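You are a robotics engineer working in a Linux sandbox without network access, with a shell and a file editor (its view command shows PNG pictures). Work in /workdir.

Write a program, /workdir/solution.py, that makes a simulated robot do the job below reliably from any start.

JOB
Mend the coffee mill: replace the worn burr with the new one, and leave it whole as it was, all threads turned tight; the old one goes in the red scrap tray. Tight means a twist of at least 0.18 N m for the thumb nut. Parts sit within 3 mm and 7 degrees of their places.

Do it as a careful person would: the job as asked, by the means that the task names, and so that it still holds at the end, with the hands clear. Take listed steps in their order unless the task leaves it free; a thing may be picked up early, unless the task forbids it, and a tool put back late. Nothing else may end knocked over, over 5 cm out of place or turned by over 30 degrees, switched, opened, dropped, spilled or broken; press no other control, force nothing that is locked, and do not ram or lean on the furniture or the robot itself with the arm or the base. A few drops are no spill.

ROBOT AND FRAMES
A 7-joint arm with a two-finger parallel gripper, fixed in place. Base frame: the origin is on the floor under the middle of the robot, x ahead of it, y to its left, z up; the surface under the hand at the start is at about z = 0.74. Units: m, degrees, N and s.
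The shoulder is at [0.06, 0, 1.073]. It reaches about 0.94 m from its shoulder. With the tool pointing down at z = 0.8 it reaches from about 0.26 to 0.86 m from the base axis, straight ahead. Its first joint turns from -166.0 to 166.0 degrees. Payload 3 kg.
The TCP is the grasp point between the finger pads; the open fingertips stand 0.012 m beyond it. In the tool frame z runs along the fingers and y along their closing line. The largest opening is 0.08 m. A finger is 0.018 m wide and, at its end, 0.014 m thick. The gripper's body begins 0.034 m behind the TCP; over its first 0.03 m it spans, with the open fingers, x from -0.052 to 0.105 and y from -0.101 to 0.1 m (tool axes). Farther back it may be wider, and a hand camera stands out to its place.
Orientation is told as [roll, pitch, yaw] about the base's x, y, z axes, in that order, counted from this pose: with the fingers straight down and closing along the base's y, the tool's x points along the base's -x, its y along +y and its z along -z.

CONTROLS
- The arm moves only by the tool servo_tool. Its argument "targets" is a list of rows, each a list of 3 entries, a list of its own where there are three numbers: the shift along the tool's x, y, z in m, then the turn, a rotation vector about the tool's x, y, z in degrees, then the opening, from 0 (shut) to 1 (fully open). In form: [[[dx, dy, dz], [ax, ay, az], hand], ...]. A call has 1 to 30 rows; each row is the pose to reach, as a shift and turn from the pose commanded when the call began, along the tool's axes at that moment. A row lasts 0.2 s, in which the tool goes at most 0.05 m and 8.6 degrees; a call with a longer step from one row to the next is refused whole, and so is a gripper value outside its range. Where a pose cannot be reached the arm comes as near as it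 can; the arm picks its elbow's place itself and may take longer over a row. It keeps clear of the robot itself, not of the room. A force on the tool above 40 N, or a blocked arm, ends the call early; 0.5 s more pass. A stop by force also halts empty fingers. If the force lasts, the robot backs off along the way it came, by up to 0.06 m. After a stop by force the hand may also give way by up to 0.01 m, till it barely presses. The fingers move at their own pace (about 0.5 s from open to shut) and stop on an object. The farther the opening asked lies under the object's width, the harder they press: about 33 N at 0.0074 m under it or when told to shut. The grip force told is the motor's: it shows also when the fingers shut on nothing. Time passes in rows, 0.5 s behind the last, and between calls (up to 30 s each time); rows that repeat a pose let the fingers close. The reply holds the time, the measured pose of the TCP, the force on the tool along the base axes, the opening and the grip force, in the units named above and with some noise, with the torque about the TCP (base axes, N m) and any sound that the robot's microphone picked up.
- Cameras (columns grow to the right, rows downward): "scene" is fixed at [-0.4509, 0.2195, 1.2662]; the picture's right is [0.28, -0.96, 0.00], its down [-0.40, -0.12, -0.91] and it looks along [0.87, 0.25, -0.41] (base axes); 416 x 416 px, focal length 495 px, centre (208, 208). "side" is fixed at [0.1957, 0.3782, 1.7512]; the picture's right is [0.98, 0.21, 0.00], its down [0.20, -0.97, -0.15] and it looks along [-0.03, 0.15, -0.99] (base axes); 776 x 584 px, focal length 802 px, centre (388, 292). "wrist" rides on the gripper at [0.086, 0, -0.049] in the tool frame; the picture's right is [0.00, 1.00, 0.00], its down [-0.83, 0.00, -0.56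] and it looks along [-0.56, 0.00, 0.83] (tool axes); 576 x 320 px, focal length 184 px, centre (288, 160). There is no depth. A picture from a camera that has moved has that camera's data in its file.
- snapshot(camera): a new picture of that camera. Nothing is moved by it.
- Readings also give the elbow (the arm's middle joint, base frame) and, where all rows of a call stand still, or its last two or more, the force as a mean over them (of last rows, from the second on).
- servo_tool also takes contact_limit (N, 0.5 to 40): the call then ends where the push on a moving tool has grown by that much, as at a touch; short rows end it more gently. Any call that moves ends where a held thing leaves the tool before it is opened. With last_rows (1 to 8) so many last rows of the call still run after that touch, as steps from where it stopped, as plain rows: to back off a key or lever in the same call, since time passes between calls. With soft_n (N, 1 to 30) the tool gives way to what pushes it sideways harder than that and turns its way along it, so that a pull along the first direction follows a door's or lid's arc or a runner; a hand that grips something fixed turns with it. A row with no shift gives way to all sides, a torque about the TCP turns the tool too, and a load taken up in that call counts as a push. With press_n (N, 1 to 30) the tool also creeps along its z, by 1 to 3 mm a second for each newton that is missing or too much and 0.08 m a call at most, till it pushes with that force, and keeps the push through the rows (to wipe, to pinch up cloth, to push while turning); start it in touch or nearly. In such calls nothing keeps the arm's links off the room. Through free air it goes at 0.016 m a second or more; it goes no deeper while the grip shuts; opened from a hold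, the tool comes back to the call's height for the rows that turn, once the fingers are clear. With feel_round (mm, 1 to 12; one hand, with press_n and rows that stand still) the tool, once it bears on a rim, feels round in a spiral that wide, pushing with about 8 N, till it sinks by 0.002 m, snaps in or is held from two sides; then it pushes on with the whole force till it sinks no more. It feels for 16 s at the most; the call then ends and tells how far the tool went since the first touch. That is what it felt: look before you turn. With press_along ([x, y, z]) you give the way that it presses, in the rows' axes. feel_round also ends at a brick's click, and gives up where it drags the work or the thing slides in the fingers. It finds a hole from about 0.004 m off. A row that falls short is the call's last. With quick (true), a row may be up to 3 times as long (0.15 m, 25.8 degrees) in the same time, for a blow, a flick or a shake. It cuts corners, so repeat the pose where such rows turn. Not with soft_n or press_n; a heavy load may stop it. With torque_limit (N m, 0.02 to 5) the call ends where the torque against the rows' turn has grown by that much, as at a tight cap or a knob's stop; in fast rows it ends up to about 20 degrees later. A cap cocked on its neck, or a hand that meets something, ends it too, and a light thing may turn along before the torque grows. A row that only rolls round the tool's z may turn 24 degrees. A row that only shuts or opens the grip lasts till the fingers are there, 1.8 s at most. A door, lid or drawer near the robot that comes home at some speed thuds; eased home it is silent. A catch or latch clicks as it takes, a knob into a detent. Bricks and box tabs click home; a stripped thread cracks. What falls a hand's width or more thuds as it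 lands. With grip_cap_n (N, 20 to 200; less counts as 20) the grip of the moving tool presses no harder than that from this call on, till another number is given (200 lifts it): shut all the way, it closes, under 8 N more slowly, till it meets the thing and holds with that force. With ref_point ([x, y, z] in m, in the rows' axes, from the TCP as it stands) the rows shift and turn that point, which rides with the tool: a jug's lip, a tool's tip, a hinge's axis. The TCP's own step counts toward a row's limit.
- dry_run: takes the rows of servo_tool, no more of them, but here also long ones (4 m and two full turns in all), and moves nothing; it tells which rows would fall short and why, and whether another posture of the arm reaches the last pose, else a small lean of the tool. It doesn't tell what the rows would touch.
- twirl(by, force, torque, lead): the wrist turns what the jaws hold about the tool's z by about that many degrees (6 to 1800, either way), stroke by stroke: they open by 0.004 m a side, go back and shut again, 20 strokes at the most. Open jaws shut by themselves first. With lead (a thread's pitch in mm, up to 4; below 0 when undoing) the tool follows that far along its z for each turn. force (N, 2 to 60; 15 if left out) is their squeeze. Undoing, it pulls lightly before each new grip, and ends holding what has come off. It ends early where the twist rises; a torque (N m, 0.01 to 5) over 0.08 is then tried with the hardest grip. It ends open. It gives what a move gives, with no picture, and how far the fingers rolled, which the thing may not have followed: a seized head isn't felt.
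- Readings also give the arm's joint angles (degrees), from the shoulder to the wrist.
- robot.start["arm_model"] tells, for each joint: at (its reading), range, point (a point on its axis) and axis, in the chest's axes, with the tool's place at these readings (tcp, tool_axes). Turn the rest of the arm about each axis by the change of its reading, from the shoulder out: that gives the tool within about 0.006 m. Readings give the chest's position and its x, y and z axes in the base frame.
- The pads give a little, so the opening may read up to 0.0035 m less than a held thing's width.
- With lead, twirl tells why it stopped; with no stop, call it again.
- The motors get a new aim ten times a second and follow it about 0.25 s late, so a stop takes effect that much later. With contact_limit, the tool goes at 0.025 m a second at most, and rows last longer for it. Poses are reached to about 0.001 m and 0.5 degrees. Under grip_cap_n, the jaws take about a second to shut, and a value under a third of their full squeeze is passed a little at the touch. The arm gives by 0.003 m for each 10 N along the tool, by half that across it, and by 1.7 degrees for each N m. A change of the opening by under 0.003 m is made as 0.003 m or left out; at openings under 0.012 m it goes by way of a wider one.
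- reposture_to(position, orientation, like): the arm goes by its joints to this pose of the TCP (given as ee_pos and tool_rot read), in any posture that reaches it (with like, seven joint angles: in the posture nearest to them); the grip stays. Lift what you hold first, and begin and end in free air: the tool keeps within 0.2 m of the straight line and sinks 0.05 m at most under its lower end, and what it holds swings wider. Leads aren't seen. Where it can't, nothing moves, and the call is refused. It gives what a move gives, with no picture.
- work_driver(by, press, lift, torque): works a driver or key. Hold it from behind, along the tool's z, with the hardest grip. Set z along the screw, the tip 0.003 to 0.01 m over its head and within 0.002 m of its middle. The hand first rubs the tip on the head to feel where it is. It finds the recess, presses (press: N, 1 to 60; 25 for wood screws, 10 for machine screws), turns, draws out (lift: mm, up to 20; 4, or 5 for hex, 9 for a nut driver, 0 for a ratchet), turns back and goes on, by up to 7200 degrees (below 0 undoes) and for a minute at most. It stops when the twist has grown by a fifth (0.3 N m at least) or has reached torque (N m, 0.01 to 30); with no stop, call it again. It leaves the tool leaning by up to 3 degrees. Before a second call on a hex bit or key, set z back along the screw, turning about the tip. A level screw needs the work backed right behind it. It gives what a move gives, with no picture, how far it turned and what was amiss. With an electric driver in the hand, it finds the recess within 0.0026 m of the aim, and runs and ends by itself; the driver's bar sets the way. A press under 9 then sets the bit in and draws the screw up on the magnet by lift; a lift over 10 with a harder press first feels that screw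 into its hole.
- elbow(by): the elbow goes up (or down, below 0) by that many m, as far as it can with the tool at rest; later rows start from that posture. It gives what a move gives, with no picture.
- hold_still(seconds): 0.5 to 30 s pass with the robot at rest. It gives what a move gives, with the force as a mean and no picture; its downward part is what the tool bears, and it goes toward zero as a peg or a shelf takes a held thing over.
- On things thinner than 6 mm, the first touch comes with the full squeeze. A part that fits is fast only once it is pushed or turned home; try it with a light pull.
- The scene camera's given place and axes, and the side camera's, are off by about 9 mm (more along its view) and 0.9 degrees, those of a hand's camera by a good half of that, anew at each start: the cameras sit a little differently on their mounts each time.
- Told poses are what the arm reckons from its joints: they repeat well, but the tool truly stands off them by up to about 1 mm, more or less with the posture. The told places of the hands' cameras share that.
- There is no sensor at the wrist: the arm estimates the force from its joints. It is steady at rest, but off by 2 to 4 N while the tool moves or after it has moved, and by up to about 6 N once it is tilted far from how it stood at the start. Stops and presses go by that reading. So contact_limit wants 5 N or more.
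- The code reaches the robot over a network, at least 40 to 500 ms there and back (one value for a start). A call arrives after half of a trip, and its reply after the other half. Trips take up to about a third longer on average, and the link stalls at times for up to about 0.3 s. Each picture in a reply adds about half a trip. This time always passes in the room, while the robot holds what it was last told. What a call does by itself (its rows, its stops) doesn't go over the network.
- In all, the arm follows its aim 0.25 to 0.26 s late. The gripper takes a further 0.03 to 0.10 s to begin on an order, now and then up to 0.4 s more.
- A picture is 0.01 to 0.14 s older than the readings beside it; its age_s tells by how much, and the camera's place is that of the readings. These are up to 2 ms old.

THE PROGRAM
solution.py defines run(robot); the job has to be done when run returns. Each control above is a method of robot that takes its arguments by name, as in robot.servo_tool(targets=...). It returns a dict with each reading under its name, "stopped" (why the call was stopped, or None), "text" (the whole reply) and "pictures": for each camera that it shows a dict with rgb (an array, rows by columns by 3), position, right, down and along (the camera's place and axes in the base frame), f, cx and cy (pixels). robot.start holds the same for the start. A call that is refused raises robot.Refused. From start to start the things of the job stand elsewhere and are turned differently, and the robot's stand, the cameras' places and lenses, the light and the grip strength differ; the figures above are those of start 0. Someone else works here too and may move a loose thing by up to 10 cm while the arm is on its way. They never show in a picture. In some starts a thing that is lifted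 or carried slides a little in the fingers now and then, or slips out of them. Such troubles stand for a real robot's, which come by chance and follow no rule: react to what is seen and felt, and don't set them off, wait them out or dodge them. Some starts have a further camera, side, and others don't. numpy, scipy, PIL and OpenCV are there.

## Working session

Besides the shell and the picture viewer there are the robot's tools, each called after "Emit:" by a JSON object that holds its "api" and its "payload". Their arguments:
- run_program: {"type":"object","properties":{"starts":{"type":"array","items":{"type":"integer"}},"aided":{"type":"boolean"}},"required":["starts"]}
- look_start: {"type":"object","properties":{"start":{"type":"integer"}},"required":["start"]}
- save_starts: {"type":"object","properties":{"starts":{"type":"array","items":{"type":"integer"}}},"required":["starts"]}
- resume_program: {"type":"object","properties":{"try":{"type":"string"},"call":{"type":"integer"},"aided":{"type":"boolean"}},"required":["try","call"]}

Start 0 reads:
clock: 0.0
ee_pos: [0.437, 0.2006, 1.1644]
tool_rot: [0.1, 0.0, -0.1]
ft_force: [0.0, 0.0, 0.0]
ft_torque: [0.0, 0.0, 0.0]
grip_width: 0.08
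gripper_force: 0.2
joint angles: [25.5, -24.0, 2.1, 129.6, 1.0, 74.4, 27.3]
elbow: [0.0111, -0.02, 1.395]
chest position: [0.0002, -0.0, 1.0729]
chest axes: [[1.0, 0.0002, 0.0], [-0.0002, 1.0, 0.0], [0.0, 0.0, 1.0]]
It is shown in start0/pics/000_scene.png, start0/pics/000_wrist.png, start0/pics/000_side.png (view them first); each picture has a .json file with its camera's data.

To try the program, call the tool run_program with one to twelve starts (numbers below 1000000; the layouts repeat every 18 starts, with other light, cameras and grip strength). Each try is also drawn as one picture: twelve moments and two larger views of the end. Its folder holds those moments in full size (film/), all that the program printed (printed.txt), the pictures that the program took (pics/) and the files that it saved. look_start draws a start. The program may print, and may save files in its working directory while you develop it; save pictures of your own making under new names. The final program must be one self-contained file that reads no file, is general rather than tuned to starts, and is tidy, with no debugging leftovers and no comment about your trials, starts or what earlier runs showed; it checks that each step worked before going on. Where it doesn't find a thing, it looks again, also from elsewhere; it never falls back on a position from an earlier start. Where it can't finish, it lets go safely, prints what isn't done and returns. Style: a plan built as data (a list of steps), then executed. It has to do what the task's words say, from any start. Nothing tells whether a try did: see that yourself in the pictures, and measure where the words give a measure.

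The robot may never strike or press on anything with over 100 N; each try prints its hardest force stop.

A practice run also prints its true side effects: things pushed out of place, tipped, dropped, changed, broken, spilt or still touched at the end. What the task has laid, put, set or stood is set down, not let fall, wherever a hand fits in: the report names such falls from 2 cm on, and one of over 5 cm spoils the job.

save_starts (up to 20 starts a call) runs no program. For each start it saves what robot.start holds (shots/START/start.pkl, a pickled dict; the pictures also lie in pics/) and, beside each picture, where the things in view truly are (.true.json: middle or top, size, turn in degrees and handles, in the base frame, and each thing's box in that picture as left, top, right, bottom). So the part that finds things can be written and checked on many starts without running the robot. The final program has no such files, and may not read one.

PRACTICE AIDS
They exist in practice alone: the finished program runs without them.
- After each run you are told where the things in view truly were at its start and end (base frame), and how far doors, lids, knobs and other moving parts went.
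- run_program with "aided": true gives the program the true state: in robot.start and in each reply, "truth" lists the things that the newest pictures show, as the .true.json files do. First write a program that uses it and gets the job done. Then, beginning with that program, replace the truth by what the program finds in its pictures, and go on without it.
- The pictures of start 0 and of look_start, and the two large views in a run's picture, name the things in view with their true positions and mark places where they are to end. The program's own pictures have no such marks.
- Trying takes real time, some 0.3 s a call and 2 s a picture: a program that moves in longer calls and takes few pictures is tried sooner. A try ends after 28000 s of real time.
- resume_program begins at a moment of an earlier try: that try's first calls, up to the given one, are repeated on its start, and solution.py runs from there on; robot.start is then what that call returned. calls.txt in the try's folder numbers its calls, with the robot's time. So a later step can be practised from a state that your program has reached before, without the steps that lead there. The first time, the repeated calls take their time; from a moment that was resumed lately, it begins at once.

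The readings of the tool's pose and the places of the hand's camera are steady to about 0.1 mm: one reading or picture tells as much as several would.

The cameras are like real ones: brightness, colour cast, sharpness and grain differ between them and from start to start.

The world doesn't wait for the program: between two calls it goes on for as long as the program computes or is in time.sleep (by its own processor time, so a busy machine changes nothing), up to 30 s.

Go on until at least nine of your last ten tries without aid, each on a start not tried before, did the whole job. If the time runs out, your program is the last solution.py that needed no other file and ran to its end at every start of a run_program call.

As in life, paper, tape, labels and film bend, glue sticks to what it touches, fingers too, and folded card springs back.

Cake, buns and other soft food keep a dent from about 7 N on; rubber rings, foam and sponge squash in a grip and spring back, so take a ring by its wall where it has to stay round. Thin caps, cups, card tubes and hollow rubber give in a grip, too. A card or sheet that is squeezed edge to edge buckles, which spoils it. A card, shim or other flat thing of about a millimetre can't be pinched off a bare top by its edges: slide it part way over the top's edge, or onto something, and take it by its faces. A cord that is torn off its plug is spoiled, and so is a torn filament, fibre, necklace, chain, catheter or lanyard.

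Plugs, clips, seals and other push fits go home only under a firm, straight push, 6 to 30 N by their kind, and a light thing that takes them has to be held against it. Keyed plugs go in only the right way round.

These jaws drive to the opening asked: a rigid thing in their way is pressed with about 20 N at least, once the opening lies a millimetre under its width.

```bash
cd /workdir; ls -laR . | head -50; for f in start0/pics/*.json; do echo $f; cat $f; echo; done; nproc; free -g; python3 -V
```

```text
.:
total 16
drwxr-xr-x  4 agent agent 4096 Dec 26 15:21 .
drwxr-xr-x 22 root  root  4096 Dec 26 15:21 ..
drwxr-xr-x  2 agent agent 4096 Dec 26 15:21 pics
drwxr-xr-x  3 agent agent 4096 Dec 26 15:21 start0

./pics:
total 8
drwxr-xr-x 2 agent agent 4096 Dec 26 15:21 .
drwxr-xr-x 4 agent agent 4096 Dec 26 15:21 ..

./start0:
total 12
drwxr-xr-x 3 agent agent 4096 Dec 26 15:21 .
drwxr-xr-x 4 agent agent 4096 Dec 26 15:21 ..
drwxr-xr-x 2 agent agent 4096 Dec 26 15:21 pics

./start0/pics:
total 1148
drwxr-xr-x 2 agent agent   4096 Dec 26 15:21 .
drwxr-xr-x 3 agent agent   4096 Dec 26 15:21 ..
-rw-r--r-- 1 agent agent    198 Jan  1  1970 000_scene.json
-rw-r--r-- 1 agent agent 259171 Jan  1  1970 000_scene.png
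-rw-r--r-- 1 agent agent    195 Jan  1  1970 000_side.json
-rw-r--r-- 1 agent agent 649996 Jan  1  1970 000_side.png
-rw-r--r-- 1 agent agent    196 Jan  1  1970 000_wrist.json
-rw-r--r-- 1 agent agent 238242 Jan  1  1970 000_wrist.png
start0/pics/000_scene.json
{"position": [-0.4509, 0.2195, 1.2662], "right": [0.2785, -0.9604, 0.0], "down": [-0.3969, -0.1151, -0.9106], "along": [0.8746, 0.2536, -0.4133], "f": 495.4, "cx": 208.0, "cy": 208.0, "age_s": 0.06}
start0/pics/000_side.json
{"position": [0.1957, 0.3782, 1.7512], "right": [0.9784, 0.2067, 0.0], "down": [0.2043, -0.9668, -0.1533], "along": [-0.0317, 0.15, -0.9882], "f": 802.3, "cx": 388.0, "cy": 292.0, "age_s": 0.067}
start0/pics/000_wrist.json
{"position": [0.3503, 0.2011, 1.2144], "right": [0.0043, 1.0, 0.0023], "down": [0.8278, -0.0048, 0.5611], "along": [0.5611, -0.0005, -0.8278], "f": 184.0, "cx": 288.0, "cy": 160.0, "age_s": 0.038}
2
               total        used        free      shared  buff/cache   available
Mem:               3           0           3           0           0           3
Swap:              0           0           0
Python 3.13.15
```

View /workdir/start0/pics/000_scene.png

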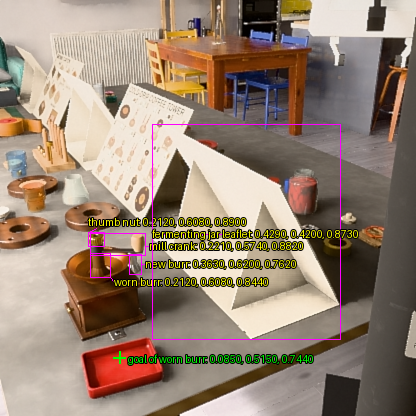

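View /workdir/start0/pics/000_wrist.png

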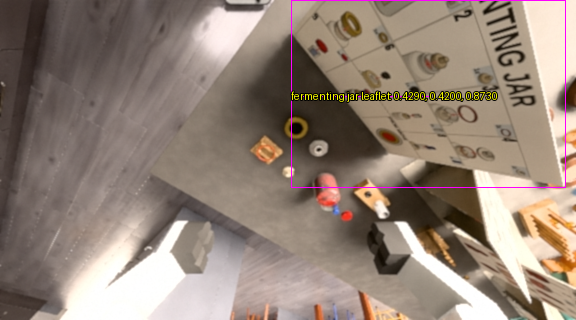

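View /workdir/start0/pics/000_side.png

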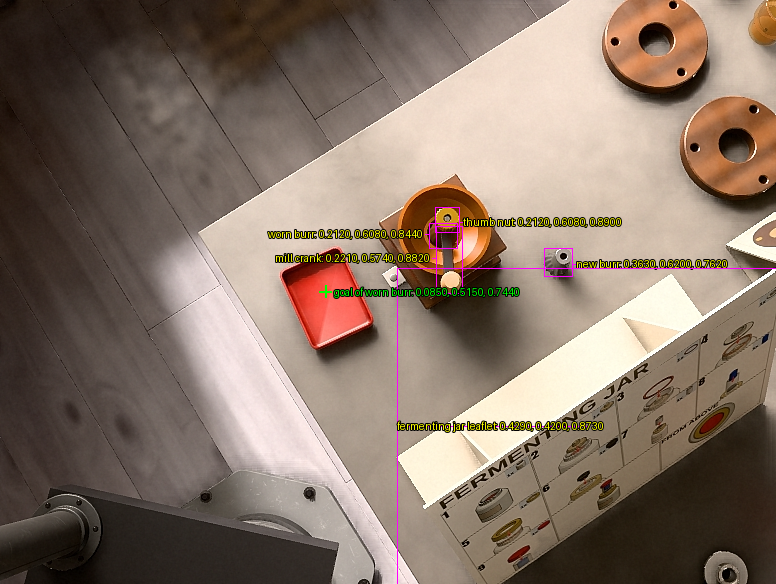

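Emit:
{"api": "save_starts", "payload": {"starts": [0,1,2,3,4,5,6,7,8,9,10,11,12,13,14,15,16,17]}}

```text
shots/0: start.pkl, pics/000_scene.true.json, pics/000_wrist.true.json, pics/000_side.true.json
shots/1: start.pkl, pics/000_scene.true.json, pics/000_wrist.true.json, pics/000_side.true.json
shots/2: start.pkl, pics/000_scene.true.json, pics/000_wrist.true.json, pics/000_side.true.json
shots/3: start.pkl, pics/000_scene.true.json, pics/000_wrist.true.json, pics/000_side.true.json
shots/4: start.pkl, pics/000_scene.true.json, pics/000_wrist.true.json, pics/000_side.true.json
shots/5: start.pkl, pics/000_scene.true.json, pics/000_wrist.true.json, pics/000_side.true.json
shots/6: start.pkl, pics/000_scene.true.json, pics/000_wrist.true.json, pics/000_side.true.json
shots/7: start.pkl, pics/000_scene.true.json, pics/000_wrist.true.json, pics/000_side.true.json
shots/8: start.pkl, pics/000_scene.true.json, pics/000_wrist.true.json, pics/000_side.true.json
shots/9: start.pkl, pics/000_scene.true.json, pics/000_wrist.true.json, pics/000_side.true.json
shots/10: start.pkl, pics/000_scene.true.json, pics/000_wrist.true.json, pics/000_side.true.json
shots/11: start.pkl, pics/000_scene.true.json, pics/000_wrist.true.json, pics/000_side.true.json
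shots/12: start.pkl, pics/000_scene.true.json, pics/000_wrist.true.json, pics/000_side.true.json
shots/13: start.pkl, pics/000_scene.true.json, pics/000_wrist.true.json, pics/000_side.true.json
shots/14: start.pkl, pics/000_scene.true.json, pics/000_wrist.true.json, pics/000_side.true.json
shots/15: start.pkl, pics/000_scene.true.json, pics/000_wrist.true.json, pics/000_side.true.json
shots/16: start.pkl, pics/000_scene.true.json, pics/000_wrist.true.json, pics/000_side.true.json
shots/17: start.pkl, pics/000_scene.true.json, pics/000_wrist.true.json, pics/000_side.true.json
```

```bash
cd /workdir; ls -R shots/0; for f in shots/0/pics/*.true.json; do echo $f; cat $f; echo; done; python3 -c "
import pickle
d=pickle.load(open('shots/0/start.pkl','rb'))
for k,v in d.items():
    if k=='pictures':
        for c,p in v.items(): print(c,{a:(b.shape if hasattr(b,'shape') else b) for a,b in p.items()})
    else: print(k,v)
"; pip list 2>/dev/null
```

```text
shots/0:
pics
start.pkl

shots/0/pics:
000_scene.json
000_scene.png
000_scene.true.json
000_side.json
000_side.png
000_side.true.json
000_wrist.json
000_wrist.png
000_wrist.true.json
shots/0/pics/000_scene.true.json
{"time_s": 0.0, "things": [{"name": "new burr", "centre": [0.363, 0.62, 0.762], "size": [0.033, 0.033, 0.045], "yaw": -120.0, "tilt": 0, "foot_top_z": [0.74, 0.785], "box": [129, 254, 141, 274]}, {"name": "mill crank", "centre": [0.221, 0.574, 0.882], "size": [0.092, 0.022, 0.031], "yaw": -75.0, "tilt": 0, "foot_top_z": [0.867, 0.898], "box": [90, 233, 145, 255]}, {"name": "thumb nut", "centre": [0.212, 0.608, 0.89], "size": [0.026, 0.026, 0.015], "yaw": -135.0, "tilt": 0, "foot_top_z": [0.883, 0.898], "box": [88, 232, 104, 246]}, {"name": "worn burr", "centre": [0.212, 0.608, 0.844], "size": [0.033, 0.033, 0.045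], "yaw": -135.0, "tilt": 0, "foot_top_z": [0.822, 0.867], "box": [90, 253, 110, 277]}, {"name": "scrap", "top": [0.085, 0.515, 0.744], "size": [0.104, 0.079], "yaw": -53.0}, {"name": "fermenting jar leaflet", "centre": [0.429, 0.42, 0.873], "size": [0.42, 0.193, 0.265], "yaw": 45.0, "tilt": 0, "foot_top_z": [0.74, 1.005], "box": [152, 124, 340, 339]}]}
shots/0/pics/000_side.true.json
{"time_s": 0.0, "things": [{"name": "new burr", "centre": [0.363, 0.62, 0.762], "size": [0.033, 0.033, 0.045], "yaw": -120.0, "tilt": 0, "foot_top_z": [0.74, 0.785], "box": [544, 248, 572, 276]}, {"name": "mill crank", "centre": [0.221, 0.574, 0.882], "size": [0.092, 0.022, 0.031], "yaw": -75.0, "tilt": 0, "foot_top_z": [0.867, 0.898], "box": [436, 226, 462, 293]}, {"name": "thumb nut", "centre": [0.212, 0.608, 0.89], "size": [0.026, 0.026, 0.015], "yaw": -135.0, "tilt": 0, "foot_top_z": [0.883, 0.898], "box": [435, 207, 459, 232]}, {"name": "worn burr", "centre": [0.212, 0.608, 0.844], "size": [0.033, 0.033, 0.045], "yaw": -135.0, "tilt": 0, "foot_top_z": [0.822, 0.867], "box": [429, 223, 457, 248]}, {"name": "scrap", "top": [0.085, 0.515, 0.744], "size": [0.104, 0.079], "yaw": -53.0}, {"name": "fermenting jar leaflet", "centre": [0.429, 0.42, 0.873], "size": [0.42, 0.193, 0.265], "yaw": 45.0, "tilt": 0, "foot_top_z": [0.74, 1.005], "box": [397, 268, 776, 584]}]}
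shots/0/pics/000_wrist.true.json
{"time_s": 0.0, "things": [{"name": "new burr", "centre": [0.363, 0.62, 0.762], "size": [0.033, 0.033, 0.045], "yaw": -120.0, "tilt": 0, "foot_top_z": [0.74, 0.785]}, {"name": "mill crank", "centre": [0.221, 0.574, 0.882], "size": [0.092, 0.022, 0.031], "yaw": -75.0, "tilt": 0, "foot_top_z": [0.867, 0.898]}, {"name": "thumb nut", "centre": [0.212, 0.608, 0.89], "size": [0.026, 0.026, 0.015], "yaw": -135.0, "tilt": 0, "foot_top_z": [0.883, 0.898]}, {"name": "worn burr", "centre": [0.212, 0.608, 0.844], "size": [0.033, 0.033, 0.045], "yaw": -135.0, "tilt": 0, "foot_top_z": [0.822, 0.867]}, {"name": "scrap", "top": [0.085, 0.515, 0.744], "size": [0.104, 0.079], "yaw": -53.0}, {"name": "fermenting jar leaflet", "centre": [0.429, 0.42, 0.873], "size": [0.42, 0.193, 0.265], "yaw": 45.0, "tilt": 0, "foot_top_z": [0.74, 1.005], "box": [291, 0, 565, 187]}]}
stopped None
text clock: 0.0
ee_pos: [0.437, 0.2006, 1.1644]
tool_rot: [0.1, 0.0, -0.1]
ft_force: [0.0, 0.0, 0.0]
ft_torque: [0.0, 0.0, 0.0]
grip_width: 0.08
gripper_force: 0.2
joint angles: [25.5, -24.0, 2.1, 129.6, 1.0, 74.4, 27.3]
elbow: [0.0111, -0.02, 1.395]
chest position: [0.0002, -0.0, 1.0729]
chest axes: [[1.0, 0.0002, 0.0], [-0.0002, 1.0, 0.0], [0.0, 0.0, 1.0]]
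clock 0.0
ee_pos [0.437, 0.2006, 1.1644]
tool_rot [0.1, 0.0, -0.1]
ft_force [0.0, 0.0, 0.0]
ft_torque [0.0, 0.0, 0.0]
grip_width 0.08
gripper_force 0.2
joint angles [25.5, -24.0, 2.1, 129.6, 1.0, 74.4, 27.3]
elbow [0.0111, -0.02, 1.395]
chest position [0.0002, -0.0, 1.0729]
chest axes [[1.0, 0.0002, 0.0], [-0.0002, 1.0, 0.0], [0.0, 0.0, 1.0]]
scene {'position': (3,), 'right': (3,), 'down': (3,), 'along': (3,), 'f': 495.4, 'cx': 208.0, 'cy': 208.0, 'age_s': 0.06, 'rgb': (416, 416, 3)}
wrist {'position': (3,), 'right': (3,), 'down': (3,), 'along': (3,), 'f': 184.0, 'cx': 288.0, 'cy': 160.0, 'age_s': 0.038, 'rgb': (320, 576, 3)}
side {'position': (3,), 'right': (3,), 'down': (3,), 'along': (3,), 'f': 802.3, 'cx': 388.0, 'cy': 292.0, 'age_s': 0.067, 'rgb': (584, 776, 3)}
arm_model {'at': [25.5, -24.0, 2.11, 129.61, 0.97, 74.4, 27.32], 'range': [[-164.0, 164.0], [-99.0, 99.0], [-164.0, 164.0], [6.0, 174.0], [-164.0, 164.0], [-33.0, 179.0], [-209.0, 119.0]], 'point': [[0.06, 0.0, 0.0], [0.06, 0.0, 0.0], [-0.056, -0.0553, 0.2887], [0.0107, -0.0202, 0.3222], [0.3588, 0.1601, 0.2983], [0.3588, 0.1601, 0.2983], [0.437, 0.2004, 0.1913]], 'axis': [[0.0, 0.0, 1.0], [-0.4305, 0.9026, 0.0], [-0.3672, -0.1751, 0.9135], [-0.4606, 0.8875, -0.015], [0.8567, 0.44, -0.2692], [-0.4566, 0.8897, 0.0013], [-0.0008, 0.001, -1.0]], 'slides': [False, False, False, False, False, False, False], 'tcp': [0.4369, 0.2005, 0.0913], 'tool_axes': [[-1.0, 0.0027, 0.0008], [0.0027, 1.0, 0.001], [-0.0008, 0.001, -1.0]]}
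```

```bash
cd /workdir; mkdir -p dev; cat > dev/overview.py <<'E'
import pickle,json,numpy as np,cv2
ims={'scene':[], 'wrist':[], 'side':[]}
for s in range(18):
    d=pickle.load(open(f'shots/{s}/start.pkl','rb'))
    print('---',s,d['ee_pos'],d['tool_rot'],d['joint angles'],d['chest position'])
    for c in ims:
        if c in d:
            p=d[c]; ims[c].append(p['rgb'])
            print('  ',c,np.round(p['position'],3),np.round(p['along'],2),p['f'],p['rgb'].shape)
    seen={}
    for c in ims:
        try:
            for t in json.load(open(f'shots/{s}/pics/000_{c}.true.json'))['things']:
                seen.setdefault(t['name'],[t,[]])
                if 'box' in t: seen[t['name']][1].append(c)
        except FileNotFoundError: pass
    for n,(t,cs) in seen.items():
        print('     ',n,t.get('centre',t.get('top')),t['size'],t['yaw'],t.get('foot_top_z'),cs)
E
python3 dev/overview.py
```

```text
--- 0 [0.437, 0.2006, 1.1644] [0.1, 0.0, -0.1] [25.5, -24.0, 2.1, 129.6, 1.0, 74.4, 27.3] [0.0002, -0.0, 1.0729]
      new burr [0.363, 0.62, 0.762] [0.033, 0.033, 0.045] -120.0 [0.74, 0.785] ['scene', 'side']
      mill crank [0.221, 0.574, 0.882] [0.092, 0.022, 0.031] -75.0 [0.867, 0.898] ['scene', 'side']
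      thumb nut [0.212, 0.608, 0.89] [0.026, 0.026, 0.015] -135.0 [0.883, 0.898] ['scene', 'side']
      worn burr [0.212, 0.608, 0.844] [0.033, 0.033, 0.045] -135.0 [0.822, 0.867] ['scene', 'side']
      scrap [0.085, 0.515, 0.744] [0.104, 0.079] -53.0 None []
      fermenting jar leaflet [0.429, 0.42, 0.873] [0.42, 0.193, 0.265] 45.0 [0.74, 1.005] ['scene', 'wrist', 'side']
--- 1 [0.1107, 0.4831, 1.1726] [0.1, 0.0, 0.0] [72.3, -14.0, 10.5, 118.8, 2.6, 74.9, 81.9] [-0.0001, 0.0001, 1.0727]
      new burr [0.348, 0.66, 0.762] [0.033, 0.033, 0.045] 91.0 [0.74, 0.785] ['scene', 'wrist', 'side']
      mill crank [0.557, 0.575, 0.882] [0.092, 0.022, 0.031] 15.0 [0.867, 0.898] ['scene', 'wrist', 'side']
      thumb nut [0.523, 0.566, 0.89] [0.026, 0.026, 0.015] -45.0 [0.883, 0.898] ['scene', 'wrist', 'side']
      worn burr [0.523, 0.566, 0.844] [0.033, 0.033, 0.045] -45.0 [0.822, 0.867] ['scene', 'wrist', 'side']
      scrap [0.581, 0.413, 0.744] [0.104, 0.079] 24.0 None []
--- 2 [0.4407, 0.1665, 1.157] [0.0, 0.0, 0.1] [22.0, -26.0, 1.4, 132.4, 0.6, 73.7, 23.0] [0.0002, 0.0001, 1.0729]
      new burr [0.542, 0.48, 0.762] [0.033, 0.033, 0.045] 87.0 [0.74, 0.785] ['scene', 'wrist', 'side']
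      mill crank [0.415, 0.504, 0.882] [0.092, 0.022, 0.031] 15.0 [0.867, 0.898] ['scene', 'wrist', 'side']
      thumb nut [0.382, 0.495, 0.89] [0.026, 0.026, 0.015] -45.0 [0.883, 0.898] ['scene', 'wrist', 'side']
      worn burr [0.382, 0.495, 0.844] [0.033, 0.033, 0.045] -45.0 [0.822, 0.867] ['scene', 'wrist', 'side']
      scrap [0.444, 0.337, 0.744] [0.104, 0.079] 11.0 None []
      red scrap tray [0.444, 0.337, 0.75] [0.11, 0.085, 0.02] 11.0 [0.74, 0.76] ['scene', 'wrist', 'side']
--- 3 [0.2596, -0.4616, 1.1739] [0.0, 0.0, 0.0] [-64.6, -10.7, -1.9, 115.4, -0.4, 75.3, -66.4] [0.0, -0.0, 1.073]
      new burr [0.554, -0.684, 0.762] [0.033, 0.033, 0.045] -97.0 [0.74, 0.785] ['scene', 'wrist', 'side']
      mill crank [0.575, -0.557, 0.882] [0.092, 0.022, 0.031] -75.0 [0.867, 0.898] ['scene', 'wrist', 'side']
      thumb nut [0.566, -0.523, 0.89] [0.026, 0.026, 0.015] -135.0 [0.883, 0.898] ['scene', 'wrist', 'side']
      worn burr [0.566, -0.523, 0.844] [0.033, 0.033, 0.045] -135.0 [0.822, 0.867] ['scene', 'wrist', 'side']
      scrap [0.407, -0.519, 0.744] [0.104, 0.079] -47.0 None []
--- 4 [0.3617, 0.1367, 1.1234] [-0.2, 0.0, 0.2] [28.7, -41.6, -3.5, 148.6, -2.6, 73.1, 26.7] [0.0, 0.0001, 1.0731]
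      new burr [0.215, 0.482, 0.762] [0.033, 0.033, 0.045] -161.0 [0.74, 0.785] ['scene', 'wrist', 'side']
      mill crank [0.415, 0.504, 0.882] [0.092, 0.022, 0.031] 15.0 [0.867, 0.898] ['scene', 'wrist', 'side']
      thumb nut [0.382, 0.495, 0.89] [0.026, 0.026, 0.015] -45.0 [0.883, 0.898] ['scene', 'wrist', 'side']
      worn burr [0.382, 0.495, 0.844] [0.033, 0.033, 0.045] -45.0 [0.822, 0.867] ['scene', 'wrist', 'side']
      scrap [0.389, 0.358, 0.744] [0.104, 0.079] 46.0 None []
      red scrap tray [0.389, 0.358, 0.75] [0.11, 0.085, 0.02] 46.0 [0.74, 0.76] ['scene', 'wrist', 'side']
--- 5 [0.3012, -0.2232, 1.1169] [0.0, 0.0, 0.0] [-18.6, -44.8, -19.9, 149.4, -14.4, 74.2, -28.9] [-0.0, 0.0, 1.0731]
      new burr [0.828, -0.391, 0.762] [0.033, 0.033, 0.045] 147.0 [0.74, 0.785] ['scene', 'wrist', 'side']
      mill crank [0.681, -0.451, 0.882] [0.092, 0.022, 0.031] -75.0 [0.867, 0.898] ['scene', 'side']
      thumb nut [0.672, -0.417, 0.89] [0.026, 0.026, 0.015] -135.0 [0.883, 0.898] ['scene', 'side']
      worn burr [0.672, -0.417, 0.844] [0.033, 0.033, 0.045] -135.0 [0.822, 0.867] ['scene', 'wrist', 'side']
      scrap [0.512, -0.435, 0.744] [0.104, 0.079] -50.0 None []
--- 6 [0.4921, 0.2505, 1.095] [0.0, 0.0, -0.1] [29.1, -9.3, 0.9, 125.5, 0.2, 63.7, 30.1] [0.0, -0.0001, 1.0728]
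      new burr [0.225, 0.574, 0.762] [0.033, 0.033, 0.045] 106.0 [0.74, 0.785] ['scene', 'side']
      mill crank [0.416, 0.575, 0.882] [0.092, 0.022, 0.031] 15.0 [0.867, 0.898] ['scene', 'wrist', 'side']
      thumb nut [0.382, 0.566, 0.89] [0.026, 0.026, 0.015] -45.0 [0.883, 0.898] ['scene', 'wrist', 'side']
      worn burr [0.382, 0.566, 0.844] [0.033, 0.033, 0.045] -45.0 [0.822, 0.867] ['scene', 'wrist', 'side']
      scrap [0.401, 0.427, 0.744] [0.104, 0.079] 54.0 None []
      red scrap tray [0.401, 0.427, 0.75] [0.11, 0.085, 0.02] 54.0 [0.74, 0.76] ['scene', 'wrist', 'side']
--- 7 [0.0645, 0.4779, 1.1555] [0.0, 0.0, 0.0] [58.6, -17.0, 27.6, 122.2, 8.1, 73.0, 82.8] [0.0, -0.0, 1.0731]
      new burr [0.201, 0.712, 0.762] [0.033, 0.033, 0.045] 84.0 [0.74, 0.785] ['scene', 'wrist', 'side']
      mill crank [0.15, 0.562, 0.882] [0.092, 0.022, 0.031] -30.0 [0.867, 0.898] ['scene', 'wrist', 'side']
      thumb nut [0.12, 0.58, 0.89] [0.026, 0.026, 0.015] -90.0 [0.883, 0.898] ['scene', 'wrist', 'side']
      worn burr [0.12, 0.58, 0.844] [0.033, 0.033, 0.045] -90.0 [0.822, 0.867] ['scene', 'wrist', 'side']
      scrap [0.063, 0.442, 0.744] [0.104, 0.079] -36.0 None []
      red scrap tray [0.063, 0.442, 0.75] [0.11, 0.085, 0.02] -36.0 [0.74, 0.76] ['scene', 'wrist', 'side']
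--- 8 [0.2014, 0.4264, 1.1237] [0.1, 0.1, 0.0] [71.0, -19.2, 0.5, 131.3, 0.3, 67.8, 71.4] [-0.0001, 0.0001, 1.073]
      new burr [0.369, 0.341, 0.762] [0.033, 0.033, 0.045] -178.0 [0.74, 0.785] ['scene', 'wrist', 'side']
      mill crank [0.451, 0.469, 0.882] [0.092, 0.022, 0.031] 15.0 [0.867, 0.898] ['scene', 'wrist', 'side']
      thumb nut [0.417, 0.46, 0.89] [0.026, 0.026, 0.015] -45.0 [0.883, 0.898] ['scene', 'wrist', 'side']
      worn burr [0.417, 0.46, 0.844] [0.033, 0.033, 0.045] -45.0 [0.822, 0.867] ['scene', 'wrist', 'side']
      scrap [0.494, 0.303, 0.744] [0.104, 0.079] 35.0 None []
--- 9 [0.369, 0.1371, 1.1819] [0.0, 0.0, 0.0] [17.6, -40.6, 4.7, 139.4, 3.1, 81.1, 20.8] [0.0001, -0.0001, 1.0732]
      new burr [0.398, 0.639, 0.762] [0.033, 0.033, 0.045] 71.0 [0.74, 0.785] ['scene', 'wrist', 'side']
      mill crank [0.486, 0.504, 0.882] [0.092, 0.022, 0.031] 15.0 [0.867, 0.898] ['scene', 'wrist', 'side']
      thumb nut [0.453, 0.495, 0.89] [0.026, 0.026, 0.015] -45.0 [0.883, 0.898] ['scene', 'wrist', 'side']
      worn burr [0.453, 0.495, 0.844] [0.033, 0.033, 0.045] -45.0 [0.822, 0.867] ['scene', 'wrist', 'side']
      scrap [0.593, 0.382, 0.744] [0.104, 0.079] 34.0 None []
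--- 10 [0.5195, -0.0925, 1.1646] [0.1, 0.1, 0.0] [-9.5, -16.5, -1.6, 122.7, -0.4, 73.9, -11.0] [0.0001, -0.0001, 1.073]
      new burr [0.611, 0.309, 0.762] [0.033, 0.033, 0.045] -77.0 [0.74, 0.785] ['scene', 'side']
      mill crank [0.612, 0.4, 0.882] [0.092, 0.022, 0.031] -120.0 [0.867, 0.898] ['scene', 'wrist', 'side']
      thumb nut [0.63, 0.43, 0.89] [0.026, 0.026, 0.015] -180.0 [0.883, 0.898] ['scene', 'wrist', 'side']
      worn burr [0.63, 0.43, 0.844] [0.033, 0.033, 0.045] 180.0 [0.822, 0.867] ['scene', 'wrist', 'side']
      scrap [0.48, 0.515, 0.744] [0.104, 0.079] 91.0 None []
      rubber seal [0.595, -0.205, 0.758] [0.052, 0.052, 0.004] 180.0 [0.756, 0.76] ['wrist']
      fermenting jar leaflet [0.65, 0.144, 0.873] [0.42, 0.193, 0.265] 0.0 [0.74, 1.005] ['scene', 'wrist', 'side']
      seal rest [0.595, -0.205, 0.748] [0.072, 0.064, 0.016] -180.0 [0.74, 0.756] ['wrist']
--- 11 [0.5118, 0.0024, 1.0799] [0.0, 0.0, 0.0] [0.8, -16.8, -0.5, 135.6, -0.2, 61.2, 0.4] [0.0001, 0.0001, 1.0732]
      new burr [0.602, 0.192, 0.762] [0.033, 0.033, 0.045] -90.0 [0.74, 0.785] ['scene', 'wrist', 'side']
      mill crank [0.645, 0.291, 0.882] [0.092, 0.022, 0.031] -75.0 [0.867, 0.898] ['scene', 'wrist', 'side']
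      thumb nut [0.636, 0.325, 0.89] [0.026, 0.026, 0.015] -135.0 [0.883, 0.898] ['scene', 'wrist', 'side']
      worn burr [0.636, 0.325, 0.844] [0.033, 0.033, 0.045] -135.0 [0.822, 0.867] ['scene', 'wrist', 'side']
      scrap [0.491, 0.331, 0.744] [0.104, 0.079] -48.0 None []
--- 12 [0.5486, -0.1006, 1.1382] [0.0, 0.0, 0.0] [-5.0, -10.9, -6.2, 120.8, -1.3, 70.0, -10.6] [-0.0002, 0.0002, 1.0731]
      new burr [0.758, -0.088, 0.762] [0.033, 0.033, 0.045] -154.0 [0.74, 0.785] ['scene', 'wrist', 'side']
      mill crank [0.7, 0.012, 0.882] [0.092, 0.022, 0.031] -30.0 [0.867, 0.898] ['scene', 'wrist', 'side']
      thumb nut [0.67, 0.03, 0.89] [0.026, 0.026, 0.015] -90.0 [0.883, 0.898] ['scene', 'wrist', 'side']
      worn burr [0.67, 0.03, 0.844] [0.033, 0.033, 0.045] -90.0 [0.822, 0.867] ['scene', 'wrist', 'side']
      scrap [0.656, -0.134, 0.744] [0.104, 0.079] -2.0 None []
      red scrap tray [0.656, -0.134, 0.75] [0.11, 0.085, 0.02] -2.0 [0.74, 0.76] ['scene', 'wrist', 'side']
--- 13 [0.2929, 0.4328, 1.1303] [0.0, 0.0, 0.1] [61.7, -11.9, 0.0, 123.1, 0.0, 68.8, 61.7] [0.0, 0.0001, 1.0732]
      new burr [0.25, 0.575, 0.762] [0.033, 0.033, 0.045] 71.0 [0.74, 0.785] ['scene', 'wrist', 'side']
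      mill crank [0.451, 0.61, 0.882] [0.092, 0.022, 0.031] 15.0 [0.867, 0.898] ['scene', 'wrist', 'side']
      thumb nut [0.417, 0.601, 0.89] [0.026, 0.026, 0.015] -45.0 [0.883, 0.898] ['scene', 'wrist', 'side']
      worn burr [0.417, 0.601, 0.844] [0.033, 0.033, 0.045] -45.0 [0.822, 0.867] ['scene', 'wrist', 'side']
      scrap [0.55, 0.527, 0.744] [0.104, 0.079] 50.0 None []
--- 14 [0.4143, 0.0737, 1.0931] [0.0, 0.0, 0.0] [11.1, -34.4, 0.6, 148.3, 0.4, 66.1, 11.4] [-0.0002, -0.0002, 1.073]
      new burr [0.3, 0.525, 0.762] [0.033, 0.033, 0.045] -76.0 [0.74, 0.785] ['scene', 'wrist', 'side']
      mill crank [0.486, 0.575, 0.882] [0.092, 0.022, 0.031] 15.0 [0.867, 0.898] ['scene', 'wrist', 'side']
      thumb nut [0.453, 0.566, 0.89] [0.026, 0.026, 0.015] -45.0 [0.883, 0.898] ['scene', 'side']
      worn burr [0.453, 0.566, 0.844] [0.033, 0.033, 0.045] -45.0 [0.822, 0.867] ['scene', 'wrist', 'side']
      scrap [0.583, 0.465, 0.744] [0.104, 0.079] -32.0 None []
--- 15 [0.1209, 0.3622, 1.0765] [0.0, 0.0, 0.1] [78.8, -32.5, 1.6, 149.4, 0.9, 63.1, 79.5] [0.0, 0.0, 1.073]
      new burr [0.595, 0.618, 0.762] [0.033, 0.033, 0.045] -123.0 [0.74, 0.785] ['scene', 'wrist', 'side']
      mill crank [0.451, 0.61, 0.882] [0.092, 0.022, 0.031] 15.0 [0.867, 0.898] ['scene', 'side']
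      thumb nut [0.417, 0.601, 0.89] [0.026, 0.026, 0.015] -45.0 [0.883, 0.898] ['scene', 'side']
      worn burr [0.417, 0.601, 0.844] [0.033, 0.033, 0.045] -45.0 [0.822, 0.867] ['scene', 'wrist', 'side']
      scrap [0.45, 0.433, 0.744] [0.104, 0.079] 58.0 None []
--- 16 [0.387, 0.1375, 1.098] [0.0, 0.0, 0.0] [22.3, -36.1, 0.4, 148.8, 0.3, 67.3, 22.6] [0.0, -0.0001, 1.0729]
      new burr [0.383, 0.554, 0.762] [0.033, 0.033, 0.045] -108.0 [0.74, 0.785] ['scene', 'wrist', 'side']
      mill crank [0.486, 0.645, 0.882] [0.092, 0.022, 0.031] 15.0 [0.867, 0.898] ['scene', 'wrist', 'side']
      thumb nut [0.453, 0.636, 0.89] [0.026, 0.026, 0.015] -45.0 [0.883, 0.898] ['scene', 'side']
      worn burr [0.453, 0.636, 0.844] [0.033, 0.033, 0.045] -45.0 [0.822, 0.867] ['scene', 'wrist', 'side']
      scrap [0.566, 0.592, 0.748] [0.104, 0.079] 40.0 None []
--- 17 [0.4508, 0.2576, 1.0885] [-0.1, 0.1, 0.1] [32.0, -14.3, 1.4, 131.8, 0.3, 62.7, 33.0] [0.0001, -0.0001, 1.0733]
      new burr [0.291, 0.536, 0.762] [0.033, 0.033, 0.045] -163.0 [0.74, 0.785] ['scene', 'side']
      mill crank [0.451, 0.61, 0.882] [0.092, 0.022, 0.031] 15.0 [0.867, 0.898] ['scene', 'wrist', 'side']
      thumb nut [0.417, 0.601, 0.89] [0.026, 0.026, 0.015] -45.0 [0.883, 0.898] ['scene', 'wrist', 'side']
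      worn burr [0.417, 0.601, 0.844] [0.033, 0.033, 0.045] -45.0 [0.822, 0.867] ['scene', 'wrist', 'side']
      scrap [0.285, 0.753, 0.744] [0.104, 0.079] 5.0 None []
```

```bash
cd /workdir; cat > dev/mont.py <<'E'
import pickle,json,numpy as np,cv2
def grid(ims,cols,size):
    out=[]
    for i,im in ims:
        h,w=im.shape[:2]; s=min(size[0]/w,size[1]/h)
        r=cv2.resize(im,(int(w*s),int(h*s)),interpolation=cv2.INTER_AREA)
        c=np.zeros((size[1],size[0],3),np.uint8); c[:r.shape[0],:r.shape[1]]=r
        cv2.putText(c,str(i),(5,20),0,0.7,(255,255,0),2); out.append(c)
    while len(out)%cols: out.append(np.zeros_like(out[0]))
    return np.vstack([np.hstack(out[i:i+cols]) for i in range(0,len(out),cols)])
if __name__=='__main__':
    ims={'scene':[], 'wrist':[], 'side':[]}
    for s in range(18):
        d=pickle.load(open(f'shots/{s}/start.pkl','rb'))
        for c in ims:
            if c in d['pictures']:
                p=d['pictures'][c]; ims[c].append((s,p['rgb']))
                print(s,c,np.round(p['position'],3),np.round(p['along'],2),p['f'],p['rgb'].shape)
    for c,sz,cols in (('scene',(416,416),3),('wrist',(576,320),3),('side',(600,450),3)):
        for k in range(2):
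            cv2.imwrite(f'dev/m_{c}{k}.png',grid(ims[c][9*k:9*k+9],cols,sz)[:,:,::-1])
E
python3 dev/mont.py; python3 -c "
import sys,pkgutil
print([m.name for m in pkgutil.iter_modules() if 'site-packages' in str(m.module_finder)])
import cv2,scipy,numpy; print(cv2.__version__,scipy.__version__,numpy.__version__)"
```

```text
0 scene [-0.451  0.22   1.266] [ 0.87  0.25 -0.41] 495.4 (416, 416, 3)
0 wrist [0.35  0.201 1.214] [ 0.56 -0.   -0.83] 184.0 (320, 576, 3)
0 side [0.196 0.378 1.751] [-0.03  0.15 -0.99] 802.3 (584, 776, 3)
1 scene [ 0.738 -0.247  1.096] [-0.41  0.89 -0.19] 524.9 (416, 416, 3)
1 wrist [0.025 0.483 1.222] [ 0.56  0.   -0.83] 184.0 (320, 576, 3)
1 side [0.321 0.489 1.767] [ 0.09 -0.05 -0.99] 802.3 (584, 776, 3)
2 scene [1.031 0.145 1.225] [-0.88  0.28 -0.38] 470.6 (416, 416, 3)
2 wrist [0.355 0.166 1.207] [ 0.56  0.   -0.83] 184.0 (320, 576, 3)
2 side [0.186 0.458 1.664] [ 0.29 -0.18 -0.94] 802.3 (584, 776, 3)
3 scene [ 0.076 -1.113  1.138] [ 0.48  0.84 -0.24] 511.8 (416, 416, 3)
3 wrist [ 0.174 -0.462  1.224] [ 0.56  0.   -0.83] 184.0 (320, 576, 3)
3 side [ 0.557 -0.725  1.678] [-0.17  0.28 -0.94] 701.7 (584, 776, 3)
4 scene [ 0.869 -0.062  1.144] [-0.77  0.58 -0.26] 490.3 (416, 416, 3)
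4 wrist [0.276 0.137 1.173] [ 0.56 -0.   -0.83] 184.0 (320, 576, 3)
4 side [0.503 0.513 1.637] [-0.28 -0.18 -0.94] 741.1 (584, 776, 3)
5 scene [ 0.283 -0.998  1.244] [ 0.34  0.85 -0.4 ] 478.6 (416, 416, 3)
5 wrist [ 0.216 -0.223  1.167] [ 0.56 -0.   -0.83] 184.0 (320, 576, 3)
5 side [ 0.714 -0.217  1.722] [-0.17 -0.17 -0.97] 802.3 (584, 776, 3)
6 scene [0.968 0.068 1.084] [-0.86  0.47 -0.18] 499.3 (416, 416, 3)
6 wrist [0.407 0.25  1.145] [ 0.56 -0.   -0.83] 184.0 (320, 576, 3)
6 side [0.316 0.618 1.662] [-0.06 -0.26 -0.96] 802.3 (584, 776, 3)
7 scene [-0.542  0.81   1.192] [ 0.84 -0.44 -0.31] 467.8 (416, 416, 3)
7 wrist [-0.021  0.478  1.205] [ 0.56 -0.   -0.83] 184.0 (320, 576, 3)
7 side [0.298 0.709 1.673] [-0.26 -0.28 -0.93] 717.5 (584, 776, 3)
8 scene [ 0.495 -0.375  1.205] [-0.2   0.93 -0.32] 528.8 (416, 416, 3)
8 wrist [0.116 0.427 1.174] [ 0.56  0.   -0.83] 184.0 (320, 576, 3)
8 side [0.54  0.169 1.682] [-0.27  0.23 -0.94] 800.7 (584, 776, 3)
9 scene [-0.3    0.712  1.172] [ 0.88 -0.39 -0.26] 535.0 (416, 416, 3)
9 wrist [0.283 0.136 1.232] [ 0.56  0.   -0.83] 184.0 (320, 576, 3)
9 side [0.335 0.29  1.752] [ 0.1   0.17 -0.98] 802.3 (584, 776, 3)
10 scene [0.37  1.05  1.132] [ 0.19 -0.94 -0.28] 430.2 (416, 416, 3)
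10 wrist [ 0.433 -0.092  1.215] [ 0.56  0.   -0.83] 184.0 (320, 576, 3)
10 side [0.577 0.176 1.8  ] [-0.09  0.23 -0.97] 802.3 (584, 776, 3)
11 scene [0.289 0.876 1.204] [ 0.28 -0.89 -0.37] 454.7 (416, 416, 3)
11 wrist [0.426 0.002 1.13 ] [ 0.56  0.   -0.83] 184.0 (320, 576, 3)
11 side [0.544 0.09  1.665] [-0.08  0.22 -0.97] 802.3 (584, 776, 3)
12 scene [ 0.212 -0.627  1.145] [ 0.5   0.82 -0.27] 557.4 (416, 416, 3)
12 wrist [ 0.462 -0.101  1.188] [ 0.56 -0.   -0.83] 184.0 (320, 576, 3)
12 side [ 0.793 -0.049  1.669] [-0.31  0.04 -0.95] 734.1 (584, 776, 3)
13 scene [ 0.471 -0.253  1.278] [-0.17  0.91 -0.36] 511.5 (416, 416, 3)
13 wrist [0.206 0.432 1.18 ] [ 0.56  0.   -0.83] 184.0 (320, 576, 3)
13 side [0.53  0.426 1.747] [-0.17  0.1  -0.98] 802.3 (584, 776, 3)
14 scene [1.082 0.015 1.151] [-0.87  0.41 -0.28] 457.5 (416, 416, 3)
14 wrist [0.329 0.074 1.143] [ 0.56 -0.   -0.83] 184.0 (320, 576, 3)
14 side [0.31  0.601 1.705] [ 0.07 -0.24 -0.97] 802.3 (584, 776, 3)
15 scene [1.086 0.198 1.085] [-0.91  0.37 -0.18] 492.5 (416, 416, 3)
15 wrist [0.035 0.362 1.127] [ 0.56 -0.   -0.83] 184.0 (320, 576, 3)
15 side [0.312 0.568 1.732] [ 0.12 -0.09 -0.99] 802.3 (584, 776, 3)
16 scene [1.046 0.015 1.156] [-0.82  0.51 -0.25] 437.7 (416, 416, 3)
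16 wrist [0.299 0.138 1.146] [ 0.56  0.   -0.83] 184.0 (320, 576, 3)
16 side [0.4   0.622 1.731] [ 0.01 -0.15 -0.99] 802.3 (584, 776, 3)
17 scene [-0.164  1.082  1.227] [ 0.58 -0.71 -0.4 ] 435.8 (416, 416, 3)
17 wrist [0.365 0.258 1.138] [ 0.56 -0.   -0.83] 184.0 (320, 576, 3)
17 side [0.192 0.756 1.714] [ 0.13 -0.25 -0.96] 802.3 (584, 776, 3)
['OpenGL', 'PIL', 'absl', 'etils', 'fsspec', 'glfw', 'importlib_resources', 'mujoco', 'numpy', 'scipy', 'typing_extensions', 'zipp']
4.12.0 1.16.1 2.3.5
```

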